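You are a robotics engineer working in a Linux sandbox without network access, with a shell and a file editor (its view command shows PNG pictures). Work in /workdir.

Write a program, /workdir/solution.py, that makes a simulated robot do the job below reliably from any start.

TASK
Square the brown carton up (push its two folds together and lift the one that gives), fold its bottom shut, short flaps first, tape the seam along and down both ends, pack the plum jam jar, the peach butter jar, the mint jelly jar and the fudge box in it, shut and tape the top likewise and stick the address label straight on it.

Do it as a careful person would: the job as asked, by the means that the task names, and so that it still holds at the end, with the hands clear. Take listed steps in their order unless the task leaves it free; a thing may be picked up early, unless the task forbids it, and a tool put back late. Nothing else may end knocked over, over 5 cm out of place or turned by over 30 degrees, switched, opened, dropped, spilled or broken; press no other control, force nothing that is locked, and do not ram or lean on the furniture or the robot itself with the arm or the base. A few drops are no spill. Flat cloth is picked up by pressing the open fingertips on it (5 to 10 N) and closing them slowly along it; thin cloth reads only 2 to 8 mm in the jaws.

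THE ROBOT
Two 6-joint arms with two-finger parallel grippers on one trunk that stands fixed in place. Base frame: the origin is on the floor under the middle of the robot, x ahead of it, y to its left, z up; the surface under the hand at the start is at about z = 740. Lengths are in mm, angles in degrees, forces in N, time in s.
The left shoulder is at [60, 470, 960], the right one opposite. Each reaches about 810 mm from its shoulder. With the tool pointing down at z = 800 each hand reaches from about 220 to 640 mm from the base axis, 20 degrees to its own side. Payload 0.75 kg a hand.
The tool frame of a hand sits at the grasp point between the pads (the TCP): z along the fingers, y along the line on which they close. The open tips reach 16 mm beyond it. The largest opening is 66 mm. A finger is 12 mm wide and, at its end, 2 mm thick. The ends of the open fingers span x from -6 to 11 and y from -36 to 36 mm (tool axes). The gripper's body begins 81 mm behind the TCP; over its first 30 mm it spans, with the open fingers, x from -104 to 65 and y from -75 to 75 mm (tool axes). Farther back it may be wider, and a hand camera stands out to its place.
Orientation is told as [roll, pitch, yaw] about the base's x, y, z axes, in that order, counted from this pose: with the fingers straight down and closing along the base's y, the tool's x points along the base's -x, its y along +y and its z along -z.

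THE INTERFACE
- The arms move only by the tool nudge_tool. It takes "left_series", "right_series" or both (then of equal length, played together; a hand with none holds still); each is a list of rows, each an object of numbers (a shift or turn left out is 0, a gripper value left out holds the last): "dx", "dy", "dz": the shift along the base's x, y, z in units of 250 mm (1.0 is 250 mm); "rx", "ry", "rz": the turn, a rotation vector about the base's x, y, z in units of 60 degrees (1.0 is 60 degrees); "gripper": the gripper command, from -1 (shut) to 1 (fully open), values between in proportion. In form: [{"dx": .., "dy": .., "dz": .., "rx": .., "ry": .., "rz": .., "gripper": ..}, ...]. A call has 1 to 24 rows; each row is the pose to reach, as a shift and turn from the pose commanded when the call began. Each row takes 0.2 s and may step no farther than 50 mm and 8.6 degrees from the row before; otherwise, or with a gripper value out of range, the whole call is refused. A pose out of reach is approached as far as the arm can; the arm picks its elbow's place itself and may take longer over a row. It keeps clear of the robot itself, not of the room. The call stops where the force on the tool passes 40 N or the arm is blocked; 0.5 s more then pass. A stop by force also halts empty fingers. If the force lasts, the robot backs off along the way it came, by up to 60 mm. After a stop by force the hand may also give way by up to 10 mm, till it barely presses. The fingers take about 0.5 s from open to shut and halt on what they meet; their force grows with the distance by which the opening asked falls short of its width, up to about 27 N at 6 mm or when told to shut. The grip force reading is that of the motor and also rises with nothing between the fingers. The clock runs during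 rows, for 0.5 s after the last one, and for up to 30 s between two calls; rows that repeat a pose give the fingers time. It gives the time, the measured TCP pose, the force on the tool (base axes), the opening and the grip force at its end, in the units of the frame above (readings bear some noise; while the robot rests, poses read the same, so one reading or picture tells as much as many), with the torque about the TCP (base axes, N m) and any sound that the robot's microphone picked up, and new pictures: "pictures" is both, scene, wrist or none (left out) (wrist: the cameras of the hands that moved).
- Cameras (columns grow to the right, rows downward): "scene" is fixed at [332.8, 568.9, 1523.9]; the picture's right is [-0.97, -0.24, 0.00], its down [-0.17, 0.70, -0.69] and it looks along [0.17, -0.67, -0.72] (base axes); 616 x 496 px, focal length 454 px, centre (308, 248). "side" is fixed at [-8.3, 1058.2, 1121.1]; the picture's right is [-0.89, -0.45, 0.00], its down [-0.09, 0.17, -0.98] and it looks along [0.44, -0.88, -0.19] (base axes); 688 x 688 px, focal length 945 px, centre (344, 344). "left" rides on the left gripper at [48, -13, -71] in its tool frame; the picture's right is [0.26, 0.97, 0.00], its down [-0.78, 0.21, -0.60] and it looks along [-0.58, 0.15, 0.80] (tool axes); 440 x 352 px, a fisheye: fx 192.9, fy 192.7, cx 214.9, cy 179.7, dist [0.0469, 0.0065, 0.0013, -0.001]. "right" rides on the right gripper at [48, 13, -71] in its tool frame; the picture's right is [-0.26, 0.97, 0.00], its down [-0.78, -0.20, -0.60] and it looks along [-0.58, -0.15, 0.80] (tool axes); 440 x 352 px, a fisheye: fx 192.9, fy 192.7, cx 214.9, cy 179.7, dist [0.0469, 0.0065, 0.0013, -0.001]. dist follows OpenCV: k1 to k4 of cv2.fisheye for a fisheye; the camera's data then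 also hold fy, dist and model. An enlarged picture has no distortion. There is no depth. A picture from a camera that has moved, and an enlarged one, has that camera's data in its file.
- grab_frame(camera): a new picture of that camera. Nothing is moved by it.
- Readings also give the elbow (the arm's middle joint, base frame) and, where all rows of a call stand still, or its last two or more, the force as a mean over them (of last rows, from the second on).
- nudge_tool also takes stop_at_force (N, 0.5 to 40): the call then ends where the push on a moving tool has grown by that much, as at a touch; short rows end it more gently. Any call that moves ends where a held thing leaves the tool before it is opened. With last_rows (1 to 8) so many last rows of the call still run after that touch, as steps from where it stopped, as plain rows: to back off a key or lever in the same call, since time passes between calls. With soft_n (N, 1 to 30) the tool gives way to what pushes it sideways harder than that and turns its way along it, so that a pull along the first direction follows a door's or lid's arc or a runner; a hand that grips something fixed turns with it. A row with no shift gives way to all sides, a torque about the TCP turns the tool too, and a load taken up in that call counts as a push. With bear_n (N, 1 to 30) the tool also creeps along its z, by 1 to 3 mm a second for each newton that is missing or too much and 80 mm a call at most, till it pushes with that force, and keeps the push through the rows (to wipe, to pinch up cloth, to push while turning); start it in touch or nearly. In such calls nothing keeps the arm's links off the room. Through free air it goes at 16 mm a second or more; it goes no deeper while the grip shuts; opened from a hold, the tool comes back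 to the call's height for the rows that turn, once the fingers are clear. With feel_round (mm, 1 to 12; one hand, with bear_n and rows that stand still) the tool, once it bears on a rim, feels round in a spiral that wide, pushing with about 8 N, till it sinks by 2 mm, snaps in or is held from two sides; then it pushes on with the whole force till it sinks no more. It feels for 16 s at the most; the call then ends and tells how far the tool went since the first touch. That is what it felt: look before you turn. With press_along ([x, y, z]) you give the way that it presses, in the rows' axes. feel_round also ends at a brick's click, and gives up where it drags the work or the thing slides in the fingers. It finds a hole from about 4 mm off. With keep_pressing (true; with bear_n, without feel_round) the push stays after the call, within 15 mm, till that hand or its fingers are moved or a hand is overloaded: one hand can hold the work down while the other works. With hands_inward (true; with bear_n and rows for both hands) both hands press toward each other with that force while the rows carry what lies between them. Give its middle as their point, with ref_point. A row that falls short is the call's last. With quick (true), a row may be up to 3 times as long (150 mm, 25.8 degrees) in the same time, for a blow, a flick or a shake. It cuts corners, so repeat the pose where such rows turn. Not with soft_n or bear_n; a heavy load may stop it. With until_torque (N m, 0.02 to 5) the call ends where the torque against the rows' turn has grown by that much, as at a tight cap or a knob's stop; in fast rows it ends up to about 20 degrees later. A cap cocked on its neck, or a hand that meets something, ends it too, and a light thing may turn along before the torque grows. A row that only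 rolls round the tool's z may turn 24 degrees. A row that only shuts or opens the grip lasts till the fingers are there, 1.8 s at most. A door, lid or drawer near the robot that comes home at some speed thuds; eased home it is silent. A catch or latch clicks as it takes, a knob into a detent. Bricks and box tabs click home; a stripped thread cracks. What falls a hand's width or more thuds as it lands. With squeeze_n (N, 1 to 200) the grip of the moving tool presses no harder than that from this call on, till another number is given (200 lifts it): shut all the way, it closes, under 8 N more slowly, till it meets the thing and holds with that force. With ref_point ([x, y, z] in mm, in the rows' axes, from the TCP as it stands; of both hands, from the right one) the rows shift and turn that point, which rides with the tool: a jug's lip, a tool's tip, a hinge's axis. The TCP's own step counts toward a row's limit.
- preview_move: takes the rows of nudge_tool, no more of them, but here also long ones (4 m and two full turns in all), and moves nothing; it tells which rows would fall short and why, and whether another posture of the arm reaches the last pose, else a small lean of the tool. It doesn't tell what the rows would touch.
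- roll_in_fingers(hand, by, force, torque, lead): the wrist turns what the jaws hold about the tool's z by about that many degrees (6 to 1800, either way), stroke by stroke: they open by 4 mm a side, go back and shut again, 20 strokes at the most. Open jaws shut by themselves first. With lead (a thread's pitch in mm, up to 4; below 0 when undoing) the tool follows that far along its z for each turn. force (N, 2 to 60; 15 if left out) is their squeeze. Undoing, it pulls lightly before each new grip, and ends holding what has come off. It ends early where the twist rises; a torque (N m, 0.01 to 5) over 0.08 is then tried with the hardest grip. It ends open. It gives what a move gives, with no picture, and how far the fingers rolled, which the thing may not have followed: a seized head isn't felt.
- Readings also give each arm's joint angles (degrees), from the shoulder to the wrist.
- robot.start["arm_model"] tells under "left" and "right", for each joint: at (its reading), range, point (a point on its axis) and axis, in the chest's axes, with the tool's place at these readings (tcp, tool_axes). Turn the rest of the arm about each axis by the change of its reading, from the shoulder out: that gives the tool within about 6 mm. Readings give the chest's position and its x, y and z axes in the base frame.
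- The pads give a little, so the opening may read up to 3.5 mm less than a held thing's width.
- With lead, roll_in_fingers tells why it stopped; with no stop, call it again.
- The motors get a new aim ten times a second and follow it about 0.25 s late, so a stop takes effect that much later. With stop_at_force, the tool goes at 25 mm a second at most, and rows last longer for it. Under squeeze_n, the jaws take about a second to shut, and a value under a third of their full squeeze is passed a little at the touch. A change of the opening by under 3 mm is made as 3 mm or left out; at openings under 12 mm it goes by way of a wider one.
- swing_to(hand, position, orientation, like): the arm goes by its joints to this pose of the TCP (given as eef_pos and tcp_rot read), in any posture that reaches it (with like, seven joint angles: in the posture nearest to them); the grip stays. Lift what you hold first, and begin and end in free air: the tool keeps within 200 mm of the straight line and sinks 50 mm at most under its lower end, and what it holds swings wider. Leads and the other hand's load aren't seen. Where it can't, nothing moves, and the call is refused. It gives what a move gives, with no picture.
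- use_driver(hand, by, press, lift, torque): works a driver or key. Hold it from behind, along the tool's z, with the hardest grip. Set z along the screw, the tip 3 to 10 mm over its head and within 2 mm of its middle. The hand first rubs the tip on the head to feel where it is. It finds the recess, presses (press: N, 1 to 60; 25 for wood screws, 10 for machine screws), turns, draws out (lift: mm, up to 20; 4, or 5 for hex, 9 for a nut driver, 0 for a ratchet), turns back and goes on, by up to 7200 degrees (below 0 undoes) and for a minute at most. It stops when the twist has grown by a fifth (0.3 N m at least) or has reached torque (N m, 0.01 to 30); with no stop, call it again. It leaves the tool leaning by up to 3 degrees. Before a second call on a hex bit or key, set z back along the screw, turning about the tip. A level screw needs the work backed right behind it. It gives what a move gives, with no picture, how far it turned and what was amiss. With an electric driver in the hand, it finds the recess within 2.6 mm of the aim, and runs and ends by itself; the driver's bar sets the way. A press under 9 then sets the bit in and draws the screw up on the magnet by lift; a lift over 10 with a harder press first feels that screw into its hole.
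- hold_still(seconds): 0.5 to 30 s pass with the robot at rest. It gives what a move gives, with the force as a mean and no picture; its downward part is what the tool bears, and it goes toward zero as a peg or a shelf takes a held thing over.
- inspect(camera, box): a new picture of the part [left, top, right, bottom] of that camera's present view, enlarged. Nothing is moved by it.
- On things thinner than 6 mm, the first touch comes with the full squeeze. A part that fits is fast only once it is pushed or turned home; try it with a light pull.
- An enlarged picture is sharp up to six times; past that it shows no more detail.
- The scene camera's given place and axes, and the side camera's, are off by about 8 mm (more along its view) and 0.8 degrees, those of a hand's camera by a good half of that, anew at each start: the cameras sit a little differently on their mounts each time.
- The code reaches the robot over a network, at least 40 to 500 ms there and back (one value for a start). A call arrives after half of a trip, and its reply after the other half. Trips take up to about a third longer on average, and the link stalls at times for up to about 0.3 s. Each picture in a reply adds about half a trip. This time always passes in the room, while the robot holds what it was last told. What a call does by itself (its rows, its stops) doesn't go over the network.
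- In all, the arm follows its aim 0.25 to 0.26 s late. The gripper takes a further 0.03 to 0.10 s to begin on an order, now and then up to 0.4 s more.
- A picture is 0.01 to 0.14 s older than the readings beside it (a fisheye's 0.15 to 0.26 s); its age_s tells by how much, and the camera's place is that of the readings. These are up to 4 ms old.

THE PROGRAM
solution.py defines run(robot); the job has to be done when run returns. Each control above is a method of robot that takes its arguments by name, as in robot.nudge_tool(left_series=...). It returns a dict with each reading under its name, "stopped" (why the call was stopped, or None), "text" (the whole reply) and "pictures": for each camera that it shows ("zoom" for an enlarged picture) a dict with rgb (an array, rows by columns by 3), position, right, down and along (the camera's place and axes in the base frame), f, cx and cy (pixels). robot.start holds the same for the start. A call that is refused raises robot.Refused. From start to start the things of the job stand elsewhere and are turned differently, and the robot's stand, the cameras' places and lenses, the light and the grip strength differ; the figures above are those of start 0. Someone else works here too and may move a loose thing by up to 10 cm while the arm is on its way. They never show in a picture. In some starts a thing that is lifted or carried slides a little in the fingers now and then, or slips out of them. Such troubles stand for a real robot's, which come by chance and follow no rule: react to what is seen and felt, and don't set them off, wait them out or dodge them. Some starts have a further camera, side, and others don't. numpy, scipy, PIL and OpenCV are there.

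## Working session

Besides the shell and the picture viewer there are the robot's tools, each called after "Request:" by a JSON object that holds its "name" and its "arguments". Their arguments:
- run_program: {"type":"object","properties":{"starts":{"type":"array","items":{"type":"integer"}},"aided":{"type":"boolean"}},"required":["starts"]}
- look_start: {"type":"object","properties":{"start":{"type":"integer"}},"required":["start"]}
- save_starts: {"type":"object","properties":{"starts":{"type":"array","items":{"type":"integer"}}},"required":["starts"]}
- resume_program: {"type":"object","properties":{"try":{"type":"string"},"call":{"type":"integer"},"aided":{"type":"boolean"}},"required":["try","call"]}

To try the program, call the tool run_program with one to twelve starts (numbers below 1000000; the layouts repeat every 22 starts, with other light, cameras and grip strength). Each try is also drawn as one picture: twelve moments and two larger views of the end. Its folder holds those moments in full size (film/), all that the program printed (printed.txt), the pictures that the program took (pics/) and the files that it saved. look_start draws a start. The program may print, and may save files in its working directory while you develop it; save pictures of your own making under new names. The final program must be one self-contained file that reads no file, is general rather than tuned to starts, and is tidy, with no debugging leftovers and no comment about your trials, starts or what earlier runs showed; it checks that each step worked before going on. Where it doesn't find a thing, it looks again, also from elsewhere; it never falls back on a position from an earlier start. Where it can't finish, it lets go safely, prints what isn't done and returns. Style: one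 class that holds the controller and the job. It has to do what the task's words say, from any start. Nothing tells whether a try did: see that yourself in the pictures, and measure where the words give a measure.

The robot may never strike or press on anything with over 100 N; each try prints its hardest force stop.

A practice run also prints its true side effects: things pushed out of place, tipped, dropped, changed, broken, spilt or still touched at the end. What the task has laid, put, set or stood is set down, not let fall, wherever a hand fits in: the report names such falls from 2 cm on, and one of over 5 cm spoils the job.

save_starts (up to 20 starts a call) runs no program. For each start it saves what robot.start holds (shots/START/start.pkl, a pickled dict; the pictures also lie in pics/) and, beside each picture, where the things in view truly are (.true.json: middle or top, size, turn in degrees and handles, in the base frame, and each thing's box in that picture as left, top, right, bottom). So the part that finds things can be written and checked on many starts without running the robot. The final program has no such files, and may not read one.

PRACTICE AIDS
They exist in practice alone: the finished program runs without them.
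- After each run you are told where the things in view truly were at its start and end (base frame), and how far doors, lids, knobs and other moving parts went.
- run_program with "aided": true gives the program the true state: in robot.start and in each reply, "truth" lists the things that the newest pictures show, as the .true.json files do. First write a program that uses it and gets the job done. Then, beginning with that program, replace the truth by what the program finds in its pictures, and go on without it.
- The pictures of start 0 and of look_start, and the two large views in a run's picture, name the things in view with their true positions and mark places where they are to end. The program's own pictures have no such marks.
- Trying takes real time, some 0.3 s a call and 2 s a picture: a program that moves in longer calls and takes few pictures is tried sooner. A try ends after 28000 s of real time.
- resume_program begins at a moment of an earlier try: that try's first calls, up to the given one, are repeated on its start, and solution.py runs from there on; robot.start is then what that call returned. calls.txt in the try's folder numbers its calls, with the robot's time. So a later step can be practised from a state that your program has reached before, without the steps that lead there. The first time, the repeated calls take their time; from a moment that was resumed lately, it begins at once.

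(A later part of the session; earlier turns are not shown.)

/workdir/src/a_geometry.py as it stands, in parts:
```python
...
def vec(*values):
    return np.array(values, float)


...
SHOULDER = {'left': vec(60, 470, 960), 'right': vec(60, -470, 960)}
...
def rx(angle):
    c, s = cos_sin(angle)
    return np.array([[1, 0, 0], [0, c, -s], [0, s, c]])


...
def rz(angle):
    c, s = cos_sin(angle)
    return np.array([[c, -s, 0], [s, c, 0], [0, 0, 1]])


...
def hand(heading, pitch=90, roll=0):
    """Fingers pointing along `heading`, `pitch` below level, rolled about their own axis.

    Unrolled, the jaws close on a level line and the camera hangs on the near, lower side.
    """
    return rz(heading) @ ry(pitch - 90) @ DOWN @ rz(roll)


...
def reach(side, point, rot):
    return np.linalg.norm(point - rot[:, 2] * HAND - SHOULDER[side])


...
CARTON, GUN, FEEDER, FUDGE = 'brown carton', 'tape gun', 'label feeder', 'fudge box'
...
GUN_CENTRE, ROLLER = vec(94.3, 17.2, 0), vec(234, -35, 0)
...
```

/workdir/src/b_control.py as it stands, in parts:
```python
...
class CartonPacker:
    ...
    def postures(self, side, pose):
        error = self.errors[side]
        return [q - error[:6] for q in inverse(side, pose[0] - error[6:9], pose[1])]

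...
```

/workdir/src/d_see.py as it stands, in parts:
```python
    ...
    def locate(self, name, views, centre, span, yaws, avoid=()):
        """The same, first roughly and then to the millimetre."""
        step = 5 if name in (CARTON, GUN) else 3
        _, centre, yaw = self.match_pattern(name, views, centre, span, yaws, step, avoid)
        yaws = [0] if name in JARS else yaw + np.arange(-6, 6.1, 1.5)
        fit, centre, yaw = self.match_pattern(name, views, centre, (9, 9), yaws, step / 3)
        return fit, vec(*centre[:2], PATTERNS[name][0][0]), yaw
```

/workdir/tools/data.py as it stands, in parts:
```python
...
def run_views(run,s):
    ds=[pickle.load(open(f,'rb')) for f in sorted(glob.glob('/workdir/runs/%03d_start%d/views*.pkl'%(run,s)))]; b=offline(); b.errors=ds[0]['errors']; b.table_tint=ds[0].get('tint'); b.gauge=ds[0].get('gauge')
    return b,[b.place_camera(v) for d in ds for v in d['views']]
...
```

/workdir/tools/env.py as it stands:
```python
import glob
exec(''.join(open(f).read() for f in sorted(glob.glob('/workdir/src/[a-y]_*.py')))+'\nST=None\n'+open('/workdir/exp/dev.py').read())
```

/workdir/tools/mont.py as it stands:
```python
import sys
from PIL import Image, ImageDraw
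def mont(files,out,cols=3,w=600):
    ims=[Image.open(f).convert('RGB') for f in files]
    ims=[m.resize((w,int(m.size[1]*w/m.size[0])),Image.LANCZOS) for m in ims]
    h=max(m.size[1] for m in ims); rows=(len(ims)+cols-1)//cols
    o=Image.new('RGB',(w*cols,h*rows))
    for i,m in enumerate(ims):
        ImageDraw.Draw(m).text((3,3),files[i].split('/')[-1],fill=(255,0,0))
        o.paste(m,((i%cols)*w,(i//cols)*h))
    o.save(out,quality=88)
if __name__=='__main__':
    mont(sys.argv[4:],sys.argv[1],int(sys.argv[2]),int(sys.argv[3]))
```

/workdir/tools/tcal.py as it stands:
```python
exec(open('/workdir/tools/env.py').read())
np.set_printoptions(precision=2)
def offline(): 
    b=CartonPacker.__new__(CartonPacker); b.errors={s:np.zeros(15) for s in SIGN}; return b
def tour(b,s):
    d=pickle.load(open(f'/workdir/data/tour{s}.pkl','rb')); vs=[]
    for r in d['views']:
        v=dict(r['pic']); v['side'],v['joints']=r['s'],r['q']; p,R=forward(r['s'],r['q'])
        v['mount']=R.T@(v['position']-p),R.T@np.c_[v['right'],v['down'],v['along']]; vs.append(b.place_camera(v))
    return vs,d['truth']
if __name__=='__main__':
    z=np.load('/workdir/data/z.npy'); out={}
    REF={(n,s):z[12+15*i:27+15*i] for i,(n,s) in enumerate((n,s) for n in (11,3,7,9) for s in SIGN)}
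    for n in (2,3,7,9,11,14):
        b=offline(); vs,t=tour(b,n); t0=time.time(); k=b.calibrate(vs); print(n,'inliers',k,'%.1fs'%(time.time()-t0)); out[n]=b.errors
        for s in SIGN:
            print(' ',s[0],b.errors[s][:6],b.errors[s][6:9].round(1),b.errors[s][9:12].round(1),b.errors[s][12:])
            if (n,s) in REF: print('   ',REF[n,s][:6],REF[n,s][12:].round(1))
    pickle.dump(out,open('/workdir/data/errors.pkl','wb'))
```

Request:
{"name": "resume_program", "arguments": {"try": "090_start114", "call": 117, "aided": true}}

```text
start 114: the program ran to its end; ended at 220 s after 34 calls; force stops 0; side effects: none; picture: runs/093_start114/film.png
truly, at the start (base frame, mm): brown carton middle [409.0, -12.0, 742.0], turned -74.0 degrees; plum jam jar middle [569.0, 288.0, 773.0], turned 84.0 degrees; brown carton inside top [369.0, -24.0, 816.0], turned -74.0 degrees; peach butter jar middle [689.0, 328.0, 773.0], turned 153.0 degrees; mint jelly jar middle [727.0, -484.0, 773.0], turned -175.0 degrees; fudge box middle [336.0, -528.0, 760.0], turned -174.0 degrees; address label middle [395.0, 330.0, 815.0], turned -128.0 degrees; brown carton back bottom flap middle [368.0, -175.0, 751.0], turned to 0.0 degrees (shut 90.0, open 0.0); brown carton front bottom flap middle [328.0, -36.0, 742.0], turned to 0.0 degrees (shut 90.0, open 0.0); brown carton left bottom flap middle [324.0, -8.0, 748.0], turned to 0.0 degrees (shut 90.0, open 0.0); brown carton back wall middle [450.0, -151.0, 751.0], turned to 178.0 degrees (shut 90.0, open 0.0); brown carton left wall middle [402.0, 15.0, 748.0], turned to 2.0 degrees (shut 90.0, open 0.0); brown carton back top flap middle [531.0, -127.0, 751.0], turned to 0.0 degrees (shut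 90.0, open 0.0); brown carton left top flap middle [480.0, 37.0, 748.0], turned to 0.0 degrees (shut 90.0, open 0.0); brown carton front top flap middle [491.0, 12.0, 742.0], turned to 0.0 degrees (shut 90.0, open 0.0); brown carton right top flap middle [535.0, -155.0, 744.0], turned to -0.0 degrees (shut 90.0, open 0.0)
truly, at the end (base frame, mm): brown carton middle [350.0, -42.0, 742.0], turned -88.0 degrees; plum jam jar middle [569.0, 288.0, 773.0], turned 84.0 degrees; brown carton inside top [308.0, -43.0, 816.0], turned -88.0 degrees; peach butter jar middle [689.0, 328.0, 773.0], turned 153.0 degrees; mint jelly jar middle [727.0, -484.0, 773.0], turned -175.0 degrees; fudge box middle [336.0, -528.0, 760.0], turned -174.0 degrees; address label middle [395.0, 330.0, 815.0], turned -128.0 degrees; red tape gun middle [441.0, -361.0, 769.0], turned 6.0 degrees; brown carton right wall middle [356.0, -215.0, 744.0], turned to 2.0 degrees (shut 90.0, open 0.0); brown carton right top flap middle [437.0, -212.0, 744.0], turned to -0.6 degrees (shut 90.0, open 0.0); brown carton back wall middle [355.0, -187.0, 751.0], turned to 178.0 degrees (shut 90.0, open 0.0); brown carton back top flap middle [440.0, -184.0, 751.0], turned to 1.0 degrees (shut 90.0, open 0.0); brown carton right bottom flap middle [275.0, -217.0, 744.0], turned to 0.4 degrees (shut 90.0, open 0.0); label feeder middle [415.0, 314.0, 777.0], turned -128.0 degrees; brown carton back bottom flap middle [270.0, -190.0, 751.0], turned to -0.0 degrees (shut 90.0, open 0.0); brown carton front top flap middle [435.0, -39.0, 743.0], turned to 1.0 degrees (shut 90.0, open 0.0)
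truly, parts that move: brown carton back bottom flap turns from 90 (shut) to 0 (open) degrees: 0 at the start, 0 to 0 on the way, -0 at the end; brown carton front bottom flap turns from 90 (shut) to 0 (open) degrees: 0 at the start, 0 to 0.4 on the way, 0.4 at the end; brown carton left bottom flap turns from 90 (shut) to 0 (open) degrees: 0 at the start, -0.1 to 0 on the way, -0.1 at the end; brown carton back wall turns from 90 (shut) to 0 (open) degrees: 178 at the start, 178 to 178 on the way, 178 at the end; brown carton left wall turns from 90 (shut) to 0 (open) degrees: 2 at the start, 2 to 2 on the way, 2 at the end; brown carton back top flap turns from 90 (shut) to 0 (open) degrees: 0 at the start, 0 to 1.1 on the way, 1 at the end; brown carton left top flap turns from 90 (shut) to 0 (open) degrees: 0 at the start, -0.8 to 0 on the way, -0.8 at the end; brown carton front top flap turns from 90 (shut) to 0 (open) degrees: 0 at the start, 0 to 1 on the way, 1 at the end
```

Request:
{"name": "resume_program", "arguments": {"try": "090_start117", "call": 116, "aided": true}}

```text
start 117: the program ran to its end; ended at 488 s after 177 calls; force stops 0; side effects: none; picture: runs/094_start117/film.png
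truly, at the start (base frame, mm): brown carton middle [453.0, 36.0, 742.0], turned -100.0 degrees; plum jam jar middle [508.0, 362.0, 773.0], turned -164.0 degrees; brown carton inside top [412.0, 43.0, 816.0], turned -100.0 degrees; peach butter jar middle [283.0, 252.0, 773.0], turned 31.0 degrees; mint jelly jar middle [405.0, -509.0, 773.0], turned -80.0 degrees; fudge box middle [529.0, -451.0, 760.0], turned 39.0 degrees; address label middle [365.0, 330.0, 815.0], turned -90.0 degrees; brown carton back bottom flap middle [344.0, -92.0, 751.0], turned to 0.0 degrees (shut 90.0, open 0.0); brown carton back wall middle [428.0, -107.0, 751.0], turned to 178.0 degrees (shut 90.0, open 0.0); brown carton left bottom flap middle [378.0, 78.0, 748.0], turned to 0.0 degrees (shut 90.0, open 0.0); brown carton front bottom flap middle [370.0, 51.0, 742.0], turned to 0.0 degrees (shut 90.0, open 0.0); brown carton back top flap middle [512.0, -121.0, 751.0], turned to 0.0 degrees (shut 90.0, open 0.0); brown carton left wall middle [458.0, 63.0, 748.0], turned to 2.0 degrees (shut 90.0, open 0.0); label feeder middle [391.0, 330.0, 777.0], turned -90.0 degrees; red tape gun middle [439.0, -313.0, 769.0], turned 6.0 degrees; brown carton front top flap middle [537.0, 21.0, 742.0], turned to 0.0 degrees (shut 90.0, open 0.0)
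truly, at the end (base frame, mm): brown carton middle [296.0, 124.0, 742.0], turned -79.0 degrees; plum jam jar middle [508.0, 362.0, 773.0], turned -164.0 degrees; brown carton inside top [255.0, 116.0, 816.0], turned -79.0 degrees; peach butter jar middle [283.0, 252.0, 773.0], turned 31.0 degrees; mint jelly jar middle [405.0, -509.0, 773.0], turned -80.0 degrees; fudge box middle [521.0, -455.0, 760.0], turned 38.0 degrees; address label middle [365.0, 330.0, 815.0], turned -90.0 degrees; red tape gun middle [482.0, -151.0, 789.0], turned -172.0 degrees; brown carton back top flap middle [407.0, -3.0, 751.0], turned to -0.1 degrees (shut 90.0, open 0.0); brown carton back wall middle [323.0, -19.0, 751.0], turned to 178.0 degrees (shut 90.0, open 0.0); leaflet middle [836.0, -2.0, 873.0], turned -86.0 degrees; brown carton back bottom flap middle [239.0, -34.0, 751.0], turned to -0.2 degrees (shut 90.0, open 0.0); brown carton front top flap middle [380.0, 139.0, 742.0], turned to 0.8 degrees (shut 90.0, open 0.0)
truly, parts that move: brown carton back bottom flap turns from 90 (shut) to 0 (open) degrees: 0 at the start, -0.4 to 0 on the way, -0.2 at the end; brown carton back wall turns from 90 (shut) to 0 (open) degrees: 178 at the start, 178 to 178 on the way, 178 at the end; brown carton left bottom flap turns from 90 (shut) to 0 (open) degrees: 0 at the start, 0 to 0.3 on the way, 0.3 at the end; brown carton front bottom flap turns from 90 (shut) to 0 (open) degrees: 0 at the start, 0 to 0.1 on the way, 0.1 at the end; brown carton back top flap turns from 90 (shut) to 0 (open) degrees: 0 at the start, -0.1 to 0 on the way, -0.1 at the end; brown carton left wall turns from 90 (shut) to 0 (open) degrees: 2 at the start, 2 to 2 on the way, 2 at the end; brown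 carton front top flap turns from 90 (shut) to 0 (open) degrees: 0 at the start, 0 to 0.8 on the way, 0.8 at the end; brown carton left top flap turns from 90 (shut) to 0 (open) degrees: 0 at the start, -0.9 to 0 on the way, -0.8 at the end
```

Request:
{"name": "resume_program", "arguments": {"try": "090_start119", "call": 118, "aided": true}}

```text
start 119: the program ran to its end; ended at 184 s after 9 calls; force stops 0; side effects: none; picture: runs/095_start119/film.png
truly, at the start (base frame, mm): brown carton middle [402.0, 13.0, 742.0], turned -82.0 degrees; plum jam jar middle [486.0, 439.0, 773.0], turned 29.0 degrees; brown carton inside top [360.0, 8.0, 816.0], turned -82.0 degrees; peach butter jar middle [504.0, 176.0, 773.0], turned 174.0 degrees; mint jelly jar middle [561.0, -446.0, 773.0], turned -170.0 degrees; fudge box middle [661.0, -170.0, 760.0], turned 172.0 degrees; address label middle [500.0, 290.0, 815.0], turned -65.0 degrees; brown carton back bottom flap middle [337.0, -142.0, 751.0], turned to 0.0 degrees (shut 90.0, open 0.0); brown carton right bottom flap middle [344.0, -169.0, 744.0], turned to -0.0 degrees (shut 90.0, open 0.0); brown carton back wall middle [421.0, -131.0, 751.0], turned to 178.0 degrees (shut 90.0, open 0.0); brown carton right wall middle [425.0, -158.0, 744.0], turned to 2.0 degrees (shut 90.0, open 0.0); brown carton front bottom flap middle [318.0, 2.0, 742.0], turned to 0.0 degrees (shut 90.0, open 0.0); brown carton left bottom flap middle [318.0, 30.0, 748.0], turned to 0.0 degrees (shut 90.0, open 0.0); brown carton left wall middle [398.0, 40.0, 748.0], turned to 2.0 degrees (shut 90.0, open 0.0); brown carton back top flap middle [505.0, -119.0, 751.0], turned to 0.0 degrees (shut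 90.0, open 0.0); brown carton right top flap middle [505.0, -147.0, 744.0], turned to -0.0 degrees (shut 90.0, open 0.0)
truly, at the end (base frame, mm): brown carton middle [402.0, 13.0, 742.0], turned -82.0 degrees; plum jam jar middle [486.0, 439.0, 773.0], turned 29.0 degrees; brown carton inside top [361.0, 7.0, 816.0], turned -82.0 degrees; peach butter jar middle [504.0, 176.0, 773.0], turned 174.0 degrees; mint jelly jar middle [561.0, -446.0, 773.0], turned -170.0 degrees; fudge box middle [664.0, -170.0, 760.0], turned 172.0 degrees; address label middle [500.0, 290.0, 815.0], turned -65.0 degrees; brown carton right top flap middle [506.0, -147.0, 744.0], turned to -0.1 degrees (shut 90.0, open 0.0); red tape gun middle [664.0, -39.0, 769.0], turned 124.0 degrees; brown carton back top flap middle [506.0, -119.0, 750.0], turned to 0.5 degrees (shut 90.0, open 0.0); leaflet middle [857.0, -59.0, 873.0], turned -79.0 degrees; brown carton right wall middle [425.0, -158.0, 744.0], turned to 2.0 degrees (shut 90.0, open 0.0); brown carton back wall middle [422.0, -131.0, 751.0], turned to 178.0 degrees (shut 90.0, open 0.0); label feeder middle [523.0, 301.0, 777.0], turned -65.0 degrees; brown carton front top flap middle [487.0, 24.0, 742.0], turned to 0.8 degrees (shut 90.0, open 0.0); brown carton left top flap middle [479.0, 51.0, 749.0], turned to -0.9 degrees (shut 90.0, open 0.0)
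truly, parts that move: brown carton back bottom flap turns from 90 (shut) to 0 (open) degrees: 0 at the start, 0 to 0 on the way, -0 at the end; brown carton right bottom flap turns from 90 (shut) to 0 (open) degrees: -0 at the start, -0 to -0 on the way, -0 at the end; brown carton back wall turns from 90 (shut) to 0 (open) degrees: 178 at the start, 178 to 178 on the way, 178 at the end; brown carton right wall turns from 90 (shut) to 0 (open) degrees: 2 at the start, 2 to 2 on the way, 2 at the end; brown carton front bottom flap turns from 90 (shut) to 0 (open) degrees: 0 at the start, 0 to 0 on the way, 0 at the end; brown carton left bottom flap turns from 90 (shut) to 0 (open) degrees: 0 at the start, 0 to 0 on the way, 0 at the end; brown carton left wall turns from 90 (shut) to 0 (open) degrees: 2 at the start, 2 to 2 on the way, 2 at the end; brown carton back top flap turns from 90 (shut) to 0 (open) degrees: 0 at the start, 0 to 0.5 on the way, 0.5 at the end
```

Request:
{"name": "resume_program", "arguments": {"try": "090_start114", "call": 220, "aided": true}}

```text
start 114: the program ran to its end; ended at 292 s after 13 calls; force stops 0; side effects: none; picture: runs/096_start114/film.png
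truly, at the start (base frame, mm): brown carton middle [409.0, -12.0, 742.0], turned -74.0 degrees; plum jam jar middle [569.0, 288.0, 773.0], turned 84.0 degrees; brown carton inside top [369.0, -24.0, 816.0], turned -74.0 degrees; peach butter jar middle [689.0, 328.0, 773.0], turned 153.0 degrees; mint jelly jar middle [727.0, -484.0, 773.0], turned -175.0 degrees; fudge box middle [336.0, -528.0, 760.0], turned -174.0 degrees; address label middle [395.0, 330.0, 815.0], turned -128.0 degrees; brown carton back bottom flap middle [368.0, -175.0, 751.0], turned to 0.0 degrees (shut 90.0, open 0.0); brown carton front bottom flap middle [328.0, -36.0, 742.0], turned to 0.0 degrees (shut 90.0, open 0.0); brown carton left bottom flap middle [324.0, -8.0, 748.0], turned to 0.0 degrees (shut 90.0, open 0.0); brown carton back wall middle [450.0, -151.0, 751.0], turned to 178.0 degrees (shut 90.0, open 0.0); brown carton left wall middle [402.0, 15.0, 748.0], turned to 2.0 degrees (shut 90.0, open 0.0); brown carton back top flap middle [531.0, -127.0, 751.0], turned to 0.0 degrees (shut 90.0, open 0.0); brown carton left top flap middle [480.0, 37.0, 748.0], turned to 0.0 degrees (shut 90.0, open 0.0); brown carton front top flap middle [491.0, 12.0, 742.0], turned to 0.0 degrees (shut 90.0, open 0.0); brown carton right top flap middle [535.0, -155.0, 744.0], turned to -0.0 degrees (shut 90.0, open 0.0)
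truly, at the end (base frame, mm): brown carton middle [398.0, -21.0, 742.0], turned -71.0 degrees; plum jam jar middle [577.0, 214.0, 773.0], turned 83.0 degrees; brown carton inside top [358.0, -35.0, 816.0], turned -71.0 degrees; peach butter jar middle [639.0, 296.0, 766.0], turned 143.0 degrees; mint jelly jar middle [790.0, -470.0, 766.0], turned 101.0 degrees; fudge box middle [336.0, -528.0, 760.0], turned -174.0 degrees; address label middle [395.0, 330.0, 815.0], turned -128.0 degrees; label feeder middle [415.0, 314.0, 777.0], turned -128.0 degrees; brown carton back top flap middle [527.0, -130.0, 751.0], turned to 1.1 degrees (shut 90.0, open 0.0); red tape gun middle [637.0, -95.0, 769.0], turned 89.0 degrees; leaflet middle [784.0, -48.0, 873.0], turned -97.0 degrees; brown carton back wall middle [446.0, -158.0, 751.0], turned to 178.0 degrees (shut 90.0, open 0.0); pectin packet middle [990.0, 470.0, 795.0], turned -80.0 degrees; brown carton back bottom flap middle [366.0, -186.0, 751.0], turned to -0.0 degrees (shut 90.0, open 0.0)
truly, parts that move: brown carton back bottom flap turns from 90 (shut) to 0 (open) degrees: 0 at the start, 0 to 0 on the way, -0 at the end; brown carton front bottom flap turns from 90 (shut) to 0 (open) degrees: 0 at the start, 0 to 0 on the way, 0 at the end; brown carton left bottom flap turns from 90 (shut) to 0 (open) degrees: 0 at the start, -0.1 to 0 on the way, -0.1 at the end; brown carton back wall turns from 90 (shut) to 0 (open) degrees: 178 at the start, 178 to 178 on the way, 178 at the end; brown carton left wall turns from 90 (shut) to 0 (open) degrees: 2 at the start, 2 to 2 on the way, 2 at the end; brown carton back top flap turns from 90 (shut) to 0 (open) degrees: 0 at the start, 0 to 1.1 on the way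, 1.1 at the end; brown carton left top flap turns from 90 (shut) to 0 (open) degrees: 0 at the start, -0.8 to 0 on the way, -0.8 at the end; brown carton front top flap turns from 90 (shut) to 0 (open) degrees: 0 at the start, 0 to 1 on the way, 1 at the end
```

Request:
{"name": "resume_program", "arguments": {"try": "090_start112", "call": 178, "aided": true}}

```text
start 112: the program ran to its end; ended at 422 s after 122 calls; force stops 0; side effects: parcel peach broken; parcel peach was dropped, not set down; picture: runs/097_start112/film.png
truly, at the start (base frame, mm): brown carton middle [465.0, 82.0, 742.0], turned -90.0 degrees; plum jam jar middle [665.0, 209.0, 773.0], turned -21.0 degrees; brown carton inside top [423.0, 82.0, 816.0], turned -90.0 degrees; peach butter jar middle [664.0, 446.0, 773.0], turned -117.0 degrees; mint jelly jar middle [583.0, -393.0, 773.0], turned -55.0 degrees; fudge box middle [712.0, -365.0, 760.0], turned 94.0 degrees; address label middle [415.0, 380.0, 815.0], turned -90.0 degrees; label feeder middle [441.0, 380.0, 777.0], turned -90.0 degrees; brown carton left bottom flap middle [384.0, 110.0, 748.0], turned to 0.0 degrees (shut 90.0, open 0.0); brown carton left wall middle [465.0, 110.0, 748.0], turned to 2.0 degrees (shut 90.0, open 0.0); brown carton front bottom flap middle [380.0, 82.0, 742.0], turned to 0.0 degrees (shut 90.0, open 0.0); brown carton left top flap middle [546.0, 110.0, 748.0], turned to 0.0 degrees (shut 90.0, open 0.0); brown carton back bottom flap middle [380.0, -62.0, 751.0], turned to 0.0 degrees (shut 90.0, open 0.0); brown carton right bottom flap middle [384.0, -90.0, 744.0], turned to -0.0 degrees (shut 90.0, open 0.0); brown carton front top flap middle [550.0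, 82.0, 742.0], turned to 0.0 degrees (shut 90.0, open 0.0); brown carton back wall middle [465.0, -62.0, 751.0], turned to 178.0 degrees (shut 90.0, open 0.0)
truly, at the end (base frame, mm): brown carton middle [442.0, 113.0, 742.0], turned -88.0 degrees; plum jam jar middle [659.0, 210.0, 773.0], turned -21.0 degrees; brown carton inside top [400.0, 112.0, 816.0], turned -88.0 degrees; peach butter jar middle [-4127.0, 5487.0, -60015.0], turned -66.0 degrees; mint jelly jar middle [583.0, -393.0, 773.0], turned -55.0 degrees; fudge box middle [712.0, -366.0, 760.0], turned 94.0 degrees; address label middle [415.0, 380.0, 815.0], turned -90.0 degrees
truly, parts that move: brown carton left bottom flap turns from 90 (shut) to 0 (open) degrees: 0 at the start, 0 to 0 on the way, 0 at the end; brown carton left wall turns from 90 (shut) to 0 (open) degrees: 2 at the start, 2 to 2 on the way, 2 at the end; brown carton front bottom flap turns from 90 (shut) to 0 (open) degrees: 0 at the start, 0 to 0.2 on the way, 0.2 at the end; brown carton left top flap turns from 90 (shut) to 0 (open) degrees: 0 at the start, -0.1 to 0 on the way, -0.1 at the end; brown carton back bottom flap turns from 90 (shut) to 0 (open) degrees: 0 at the start, 0 to 0.2 on the way, 0.2 at the end; brown carton right bottom flap turns from 90 (shut) to 0 (open) degrees: -0 at the start, -0 to -0 on the way, -0 at the end; brown carton front top flap turns from 90 (shut) to 0 (open) degrees: 0 at the start, 0 to 0.5 on the way, 0.5 at the end; brown carton back wall turns from 90 (shut) to 0 (open) degrees: 178 at the start, 178 to 178 on the way, 178 at the end
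```

```bash
cd /workdir && for r in 092 093 094 095 096 097; do echo "#### $r"; grep -v "searched" runs/${r}_*/log.txt | sed 's/| l e[^|]*//' | cut -c1-200 | head -40; done; grep -h "DROPPED" runs/090_start11[24]/log.txt | cut -c1-150
```

```text
#### 092
FAILED Unfinished('the tape gun fell out of reach') Traceback (most recent call last): File "solution.py", line 2348, in run try: b.achieve(lambda:True); b.snap('scene'); log('END',home,*[b.truth[TN.g
#### 093
! fetch 44 [ 650.5 -227.6 772.7] [ 1.6 3.4 -9.3] True 0
took T [635. -89. 771.] 92.0 4 | r e[3 2 8] F[-10 -3 3] o23
raised 20 T [638. -82. 805.] 87.0 26 | r e[-3 4 -2] F[ 3 1 -5] o22
raised 45 T [ 546. -100. 862.] 87.0 46 | r e[0 2 0] F[ 0 1 -5] o22
raised 70 T [ 442. -138. 891.] 89.0 72 | r e[ 0 3 -2] F[ 7 6 -2] o22
hanging T [ 428. -335. 971.] 91.0 80 | r e[ 1 1 -1] F[ 6 2 -1] o22
over T [ 587. -345. 945.] 6.0 77 | r e[-1 0 0] F[ 7 1 -2] o22
laid T [ 444. -358. 771.] 6.0 3 | r e[5 2 5] F[-5 0 5] o22
END (440.0, -360.0) [441.0, -361.0, 769.0] 6.0 0
#### 094
! fallen 0.88 standing [ 661.3 -139.6 789. ] 125.67232819385822
! fetch 113 [ 706.1 -207.3 779.7] [ 4.9 6.3 -6. ] False 180
took T [ 659. -143. 789.] 126.0 90 | r e[-1 0 -2] F[-6 -1 3] o36
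dragged [-127.4 -51.8 0. ] T [ 531. -195. 790.] 126.0 89 | r e[-2 -1 -6] F[ 5 3 -3] o36
! drag_gun:2082 ['stopped in row 12 (right hand): the arm was blocked (hand on something outside); the commanded pose is now the']
! MISHAP stopped in row 12 (right hand): the arm was blocked (hand on something outside); the commanded pose is now the measured one
! search:1037 ['stopped (right hand): the held thing left the tool; the commanded pose is now the measured one']
! MISHAP stopped (right hand): the held thing left the tool; the commanded pose is now the measured one
! fallen 0.7 standing [ 484.6 -147. 789. ] -170.39670128309285
! fetch 102 [ 536.1 -138.3 791.8] [ -0.1 -0. -10. ] False 0
! blocked ['right']
took T [ 485. -150. 789.] -171.0 90 | r e[-1 1 -1] F[-5 -4 5] o44
! MISHAP the tape gun was not gripped
! fallen 0.78 standing [ 483.9 -148. 789. ] -171.18300263464175
! fetch 102 [ 535.5 -140. 791.8] [ -0.1 -0. -10. ] False 0
took T [ 483. -152. 789.] -171.0 90 | r e[-1 0 -3] F[-4 -2 3] o44
! MISHAP the tape gun was not gripped
! fallen 0.78 standing [ 481.7 -150.8 789. ] -171.97261328632084
! fetch 102 [ 533.5 -143.5 791.8] [ -0.1 -0. -10. ] False 0
took T [ 482. -153. 789.] -172.0 90 | r e[-1 1 -3] F[-4 -3 4] o44
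! MISHAP the tape gun was not gripped
! fallen 0.77 standing [ 480.9 -152.3 789. ] -172.30747962570058
! fetch 102 [ 532.7 -145.3 791.8] [ -0.1 -0. -10. ] False 0
took T [ 480. -153. 790.] -173.0 88 | r e[2 5 9] F[-3 -2 8] o44
! MISHAP the tape gun was not gripped
! fallen 0.77 standing [ 481.1 -151.8 789. ] -172.11752062998693
! fetch 102 [ 532.9 -144.6 791.8] [ -0.1 -0. -10. ] False 0
took T [ 481. -154. 789.] -172.0 90 | r e[-3 1 -1] F[-3 -1 6] o44
! MISHAP the tape gun was not gripped
FAILED Unfinished('the tape gun was not gripped') Traceback (most recent call last): File "solution.py", line 2348, in run try: b.achieve(lambda:True); b.snap('scene'); log('END',home,*[b.truth[TN.get
#### 095
FAILED Unfinished('the tape gun fell out of reach') Traceback (most recent call last): File "solution.py", line 2348, in run try: b.achieve(lambda:True); b.snap('scene'); log('END',home,*[b.truth[TN.g
#### 096
! fallen 0.9 lying [ 794.1 -464.8 766. ] 13.039288390495358
FAILED Unfinished('the mint jelly jar fell out of reach') Traceback (most recent call last): File "solution.py", line 2348, in run try: b.achieve(lambda:True); b.snap('scene'); log('END',home,*[b.trut
#### 097
! fallen 0.67 lying [587. 460.6 766. ] 170.54168123403957
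! rescue left 71 [ 0.4 -0.3 -0.9] [ 0.2 -0.9 -0.4] [600. 460. 740.]
! far left 626
! singular left
! far left 658
! singular left
! far left 714
! singular left
! far left 777
! limit left [ -50.3 30.6 17.6 -179. 1.1 19.4]
! singular left
! far left 725
! singular left
! far left 788
! singular left
! far left 792
! singular left
! MISHAP the left arm found no free way
! limit left [ -66.5 17.6 34.2 -178. 8.6 30.2]
! put_item_back:1554 ['left hand out of reach, approached as far as the arm can: row 1 (row 1: the arm is stretched; short by 18.0 mm']
! far left 608
! singular left
! far left 608
! singular left
! back_off:562 ['heard: crash, thud']
! limit left [ -66.4 17.2 33.9 -177.9 10.3 30.4]
! singular left
! back_off:567 ['left hand out of reach, approached as far as the arm can: row 2 (row 2: joint 4 at its end (1 is at the should']
! far left 676
! singular left
! far left 606
! search:1038 ['stopped in row 4 (left hand): the arm was blocked; the commanded pose is now the measured one']
! MISHAP stopped in row 4 (left hand): the arm was blocked; the commanded pose is now the measured one
! far left 606
! far left 606
! back_off:567 ['left hand out of reach, approached as far as the arm can: row 1 (row 1: joint 3 at its end (1 is at the should']
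! back_off:567 ['left hand out of reach, approached as far as the arm can: row 1 (row 1: joint 3 at its end (1 is at the should']
! far left 606
! search:1038 ['stopped in row 4 (left hand): the arm was blocked; the commanded pose is now the measured one']
! MISHAP stopped in row 4 (left hand): the arm was blocked; the commanded pose is now the measured one
DROPPED tape gun from [ 538. -139.6 1162.5] -> [ 577.5 -295.3 769. ] yaw -169.0 tilt 180 [[671.0, -302.0, 769.0]] [307.0, 125.0, 58.0]
DROPPED plum jam jar from [654.7 220.9 880. ] -> [654.3 218.6 773. ] yaw -21.0 tilt 0 None [52.0, 52.0, 66.0]
DROPPED peach butter jar from [651.4 456. 880. ] -> [592.4 460.9 766. ] yaw -97.0 tilt 90 None [52.0, 52.0, 66.0]
DROPPED fudge box from [ 710.2 -355.8 880. ] -> [ 707.2 -356.8 760. ] yaw 7.0 tilt 0 None [80.0, 45.0, 40.0]
DROPPED tape gun from [ 607.2 -72.5 1092.8] -> [636. -90.4 769. ] yaw 89.0 tilt 0 [[653.0, -188.0, 769.0]] [307.0, 125.0, 58.0]
DROPPED plum jam jar from [566.2 222. 880. ] -> [574. 218.2 773. ] yaw 83.0 tilt 0 None [52.0, 52.0, 66.0]
DROPPED peach butter jar from [682.4 334. 880. ] -> [635.5 300.6 766. ] yaw 143.0 tilt 90 None [52.0, 52.0, 66.0]
DROPPED mint jelly jar from [ 730.2 -482. 925. ] -> [ 791.4 -464.4 766. ] yaw 101.0 tilt 90 None [52.0, 52.0, 66.0]
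DROPPED fudge box from [ 331.8 -526.2 880. ] -> [ 337.8 -520.3 760. ] yaw -175.0 tilt 0 None [80.0, 45.0, 40.0]
```

```bash
cd /workdir && grep -h searched runs/092*/log.txt runs/095*/log.txt; grep -n -i "refus" runs/097*/calls.txt | head -3 | cut -c1-400; python3 - <<'E'
exec(open('/workdir/tools/env.py').read()); exec(open('/workdir/tools/data.py').read())
for r,s in ((92,111),(95,119)):
    b,vs=run_views(r,s); b.things=vs[-1]['things']
    f,c,y=b.locate(GUN,vs,b.things[GUN][0],(240,240),np.arange(0,360,10)); print(f,c,y,b.errors['right'][6:9])
    for u in (-45,45):
        p=vec(*c[:2],769)+rz(y)@(X*u-GUN_CENTRE); print(u,p,np.linalg.norm((p-SHOULDER['right'])[:2]))
        o=[]
        for lean in range(-60,61,10):
            for pitch in range(40,141,10):
                for roll in (0,180):
                    rot=rz(y)@rx(lean)@hand(0,pitch,roll); o.append((round(reach('right',p-4*rot[:,2],rot)),lean,pitch,roll,b.postures('right',(p-4*rot[:,2],rot))[0].round()))
        for x in sorted(o,key=lambda x:x[0])[:2]: print(x)
E
ls runs/094*/pics/*scene*png | head -5; python3 tools/mont.py view/a.jpg 3 560 $(ls runs/094*/pics/*scene*png | head -5) $(ls runs/094*/pics/*right*png | sed -n 6p)
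```

```text
! searched tape gun 0.72 [ 6.7 1.7 19. ] -1.5
! searched tape gun 0.56 [ 0. 1.7 27. ] 0.0
! searched tape gun 0.67 [-1.7 0. 27. ] 1.5
0.71975976 [632.47 -71.29 796.  ] 178.5 [ 0.13 -0.66  4.73]
-45 [772.18 -57.74 769.  ] 822.894450431486
(643, -60, 140, 0, array([  29.,   87.,   18.,   53.,    7., -173.]))
(643, -60, 140, 180, array([29., 87., 18., 53.,  7.,  7.]))
45 [682.21 -55.38 769.  ] 747.6964312020116
(569, -60, 140, 0, array([ 34.,  72.,  51., 175.,  14.,  67.]))
(569, -60, 140, 180, array([  34.,   72.,   51.,  175.,   14., -113.]))
0.674206 [658.34 -31.55 796.  ] 124.5 [ 0.05 -0.85  1.22]
-45 [ 751.42 -136.61  769.  ] 767.6002196688949
(597, -60, 100, 0, array([ 27.,  79.,  30., -17.,  12., -79.]))
(597, -60, 100, 180, array([ 27.,  79.,  30., -17.,  12., 101.]))
45 [700.44 -62.44 769.  ] 759.1269545853341
(590, -60, 90, 0, array([  32.,   75.,   37.,   14.,    9., -107.]))
(590, -60, 90, 180, array([32., 75., 37., 14.,  9., 73.]))
runs/094_start117/pics/162_scene.png
runs/094_start117/pics/164_scene.png
runs/094_start117/pics/166_scene.png
runs/094_start117/pics/177_scene.png
runs/094_start117/pics/207_scene.png
```

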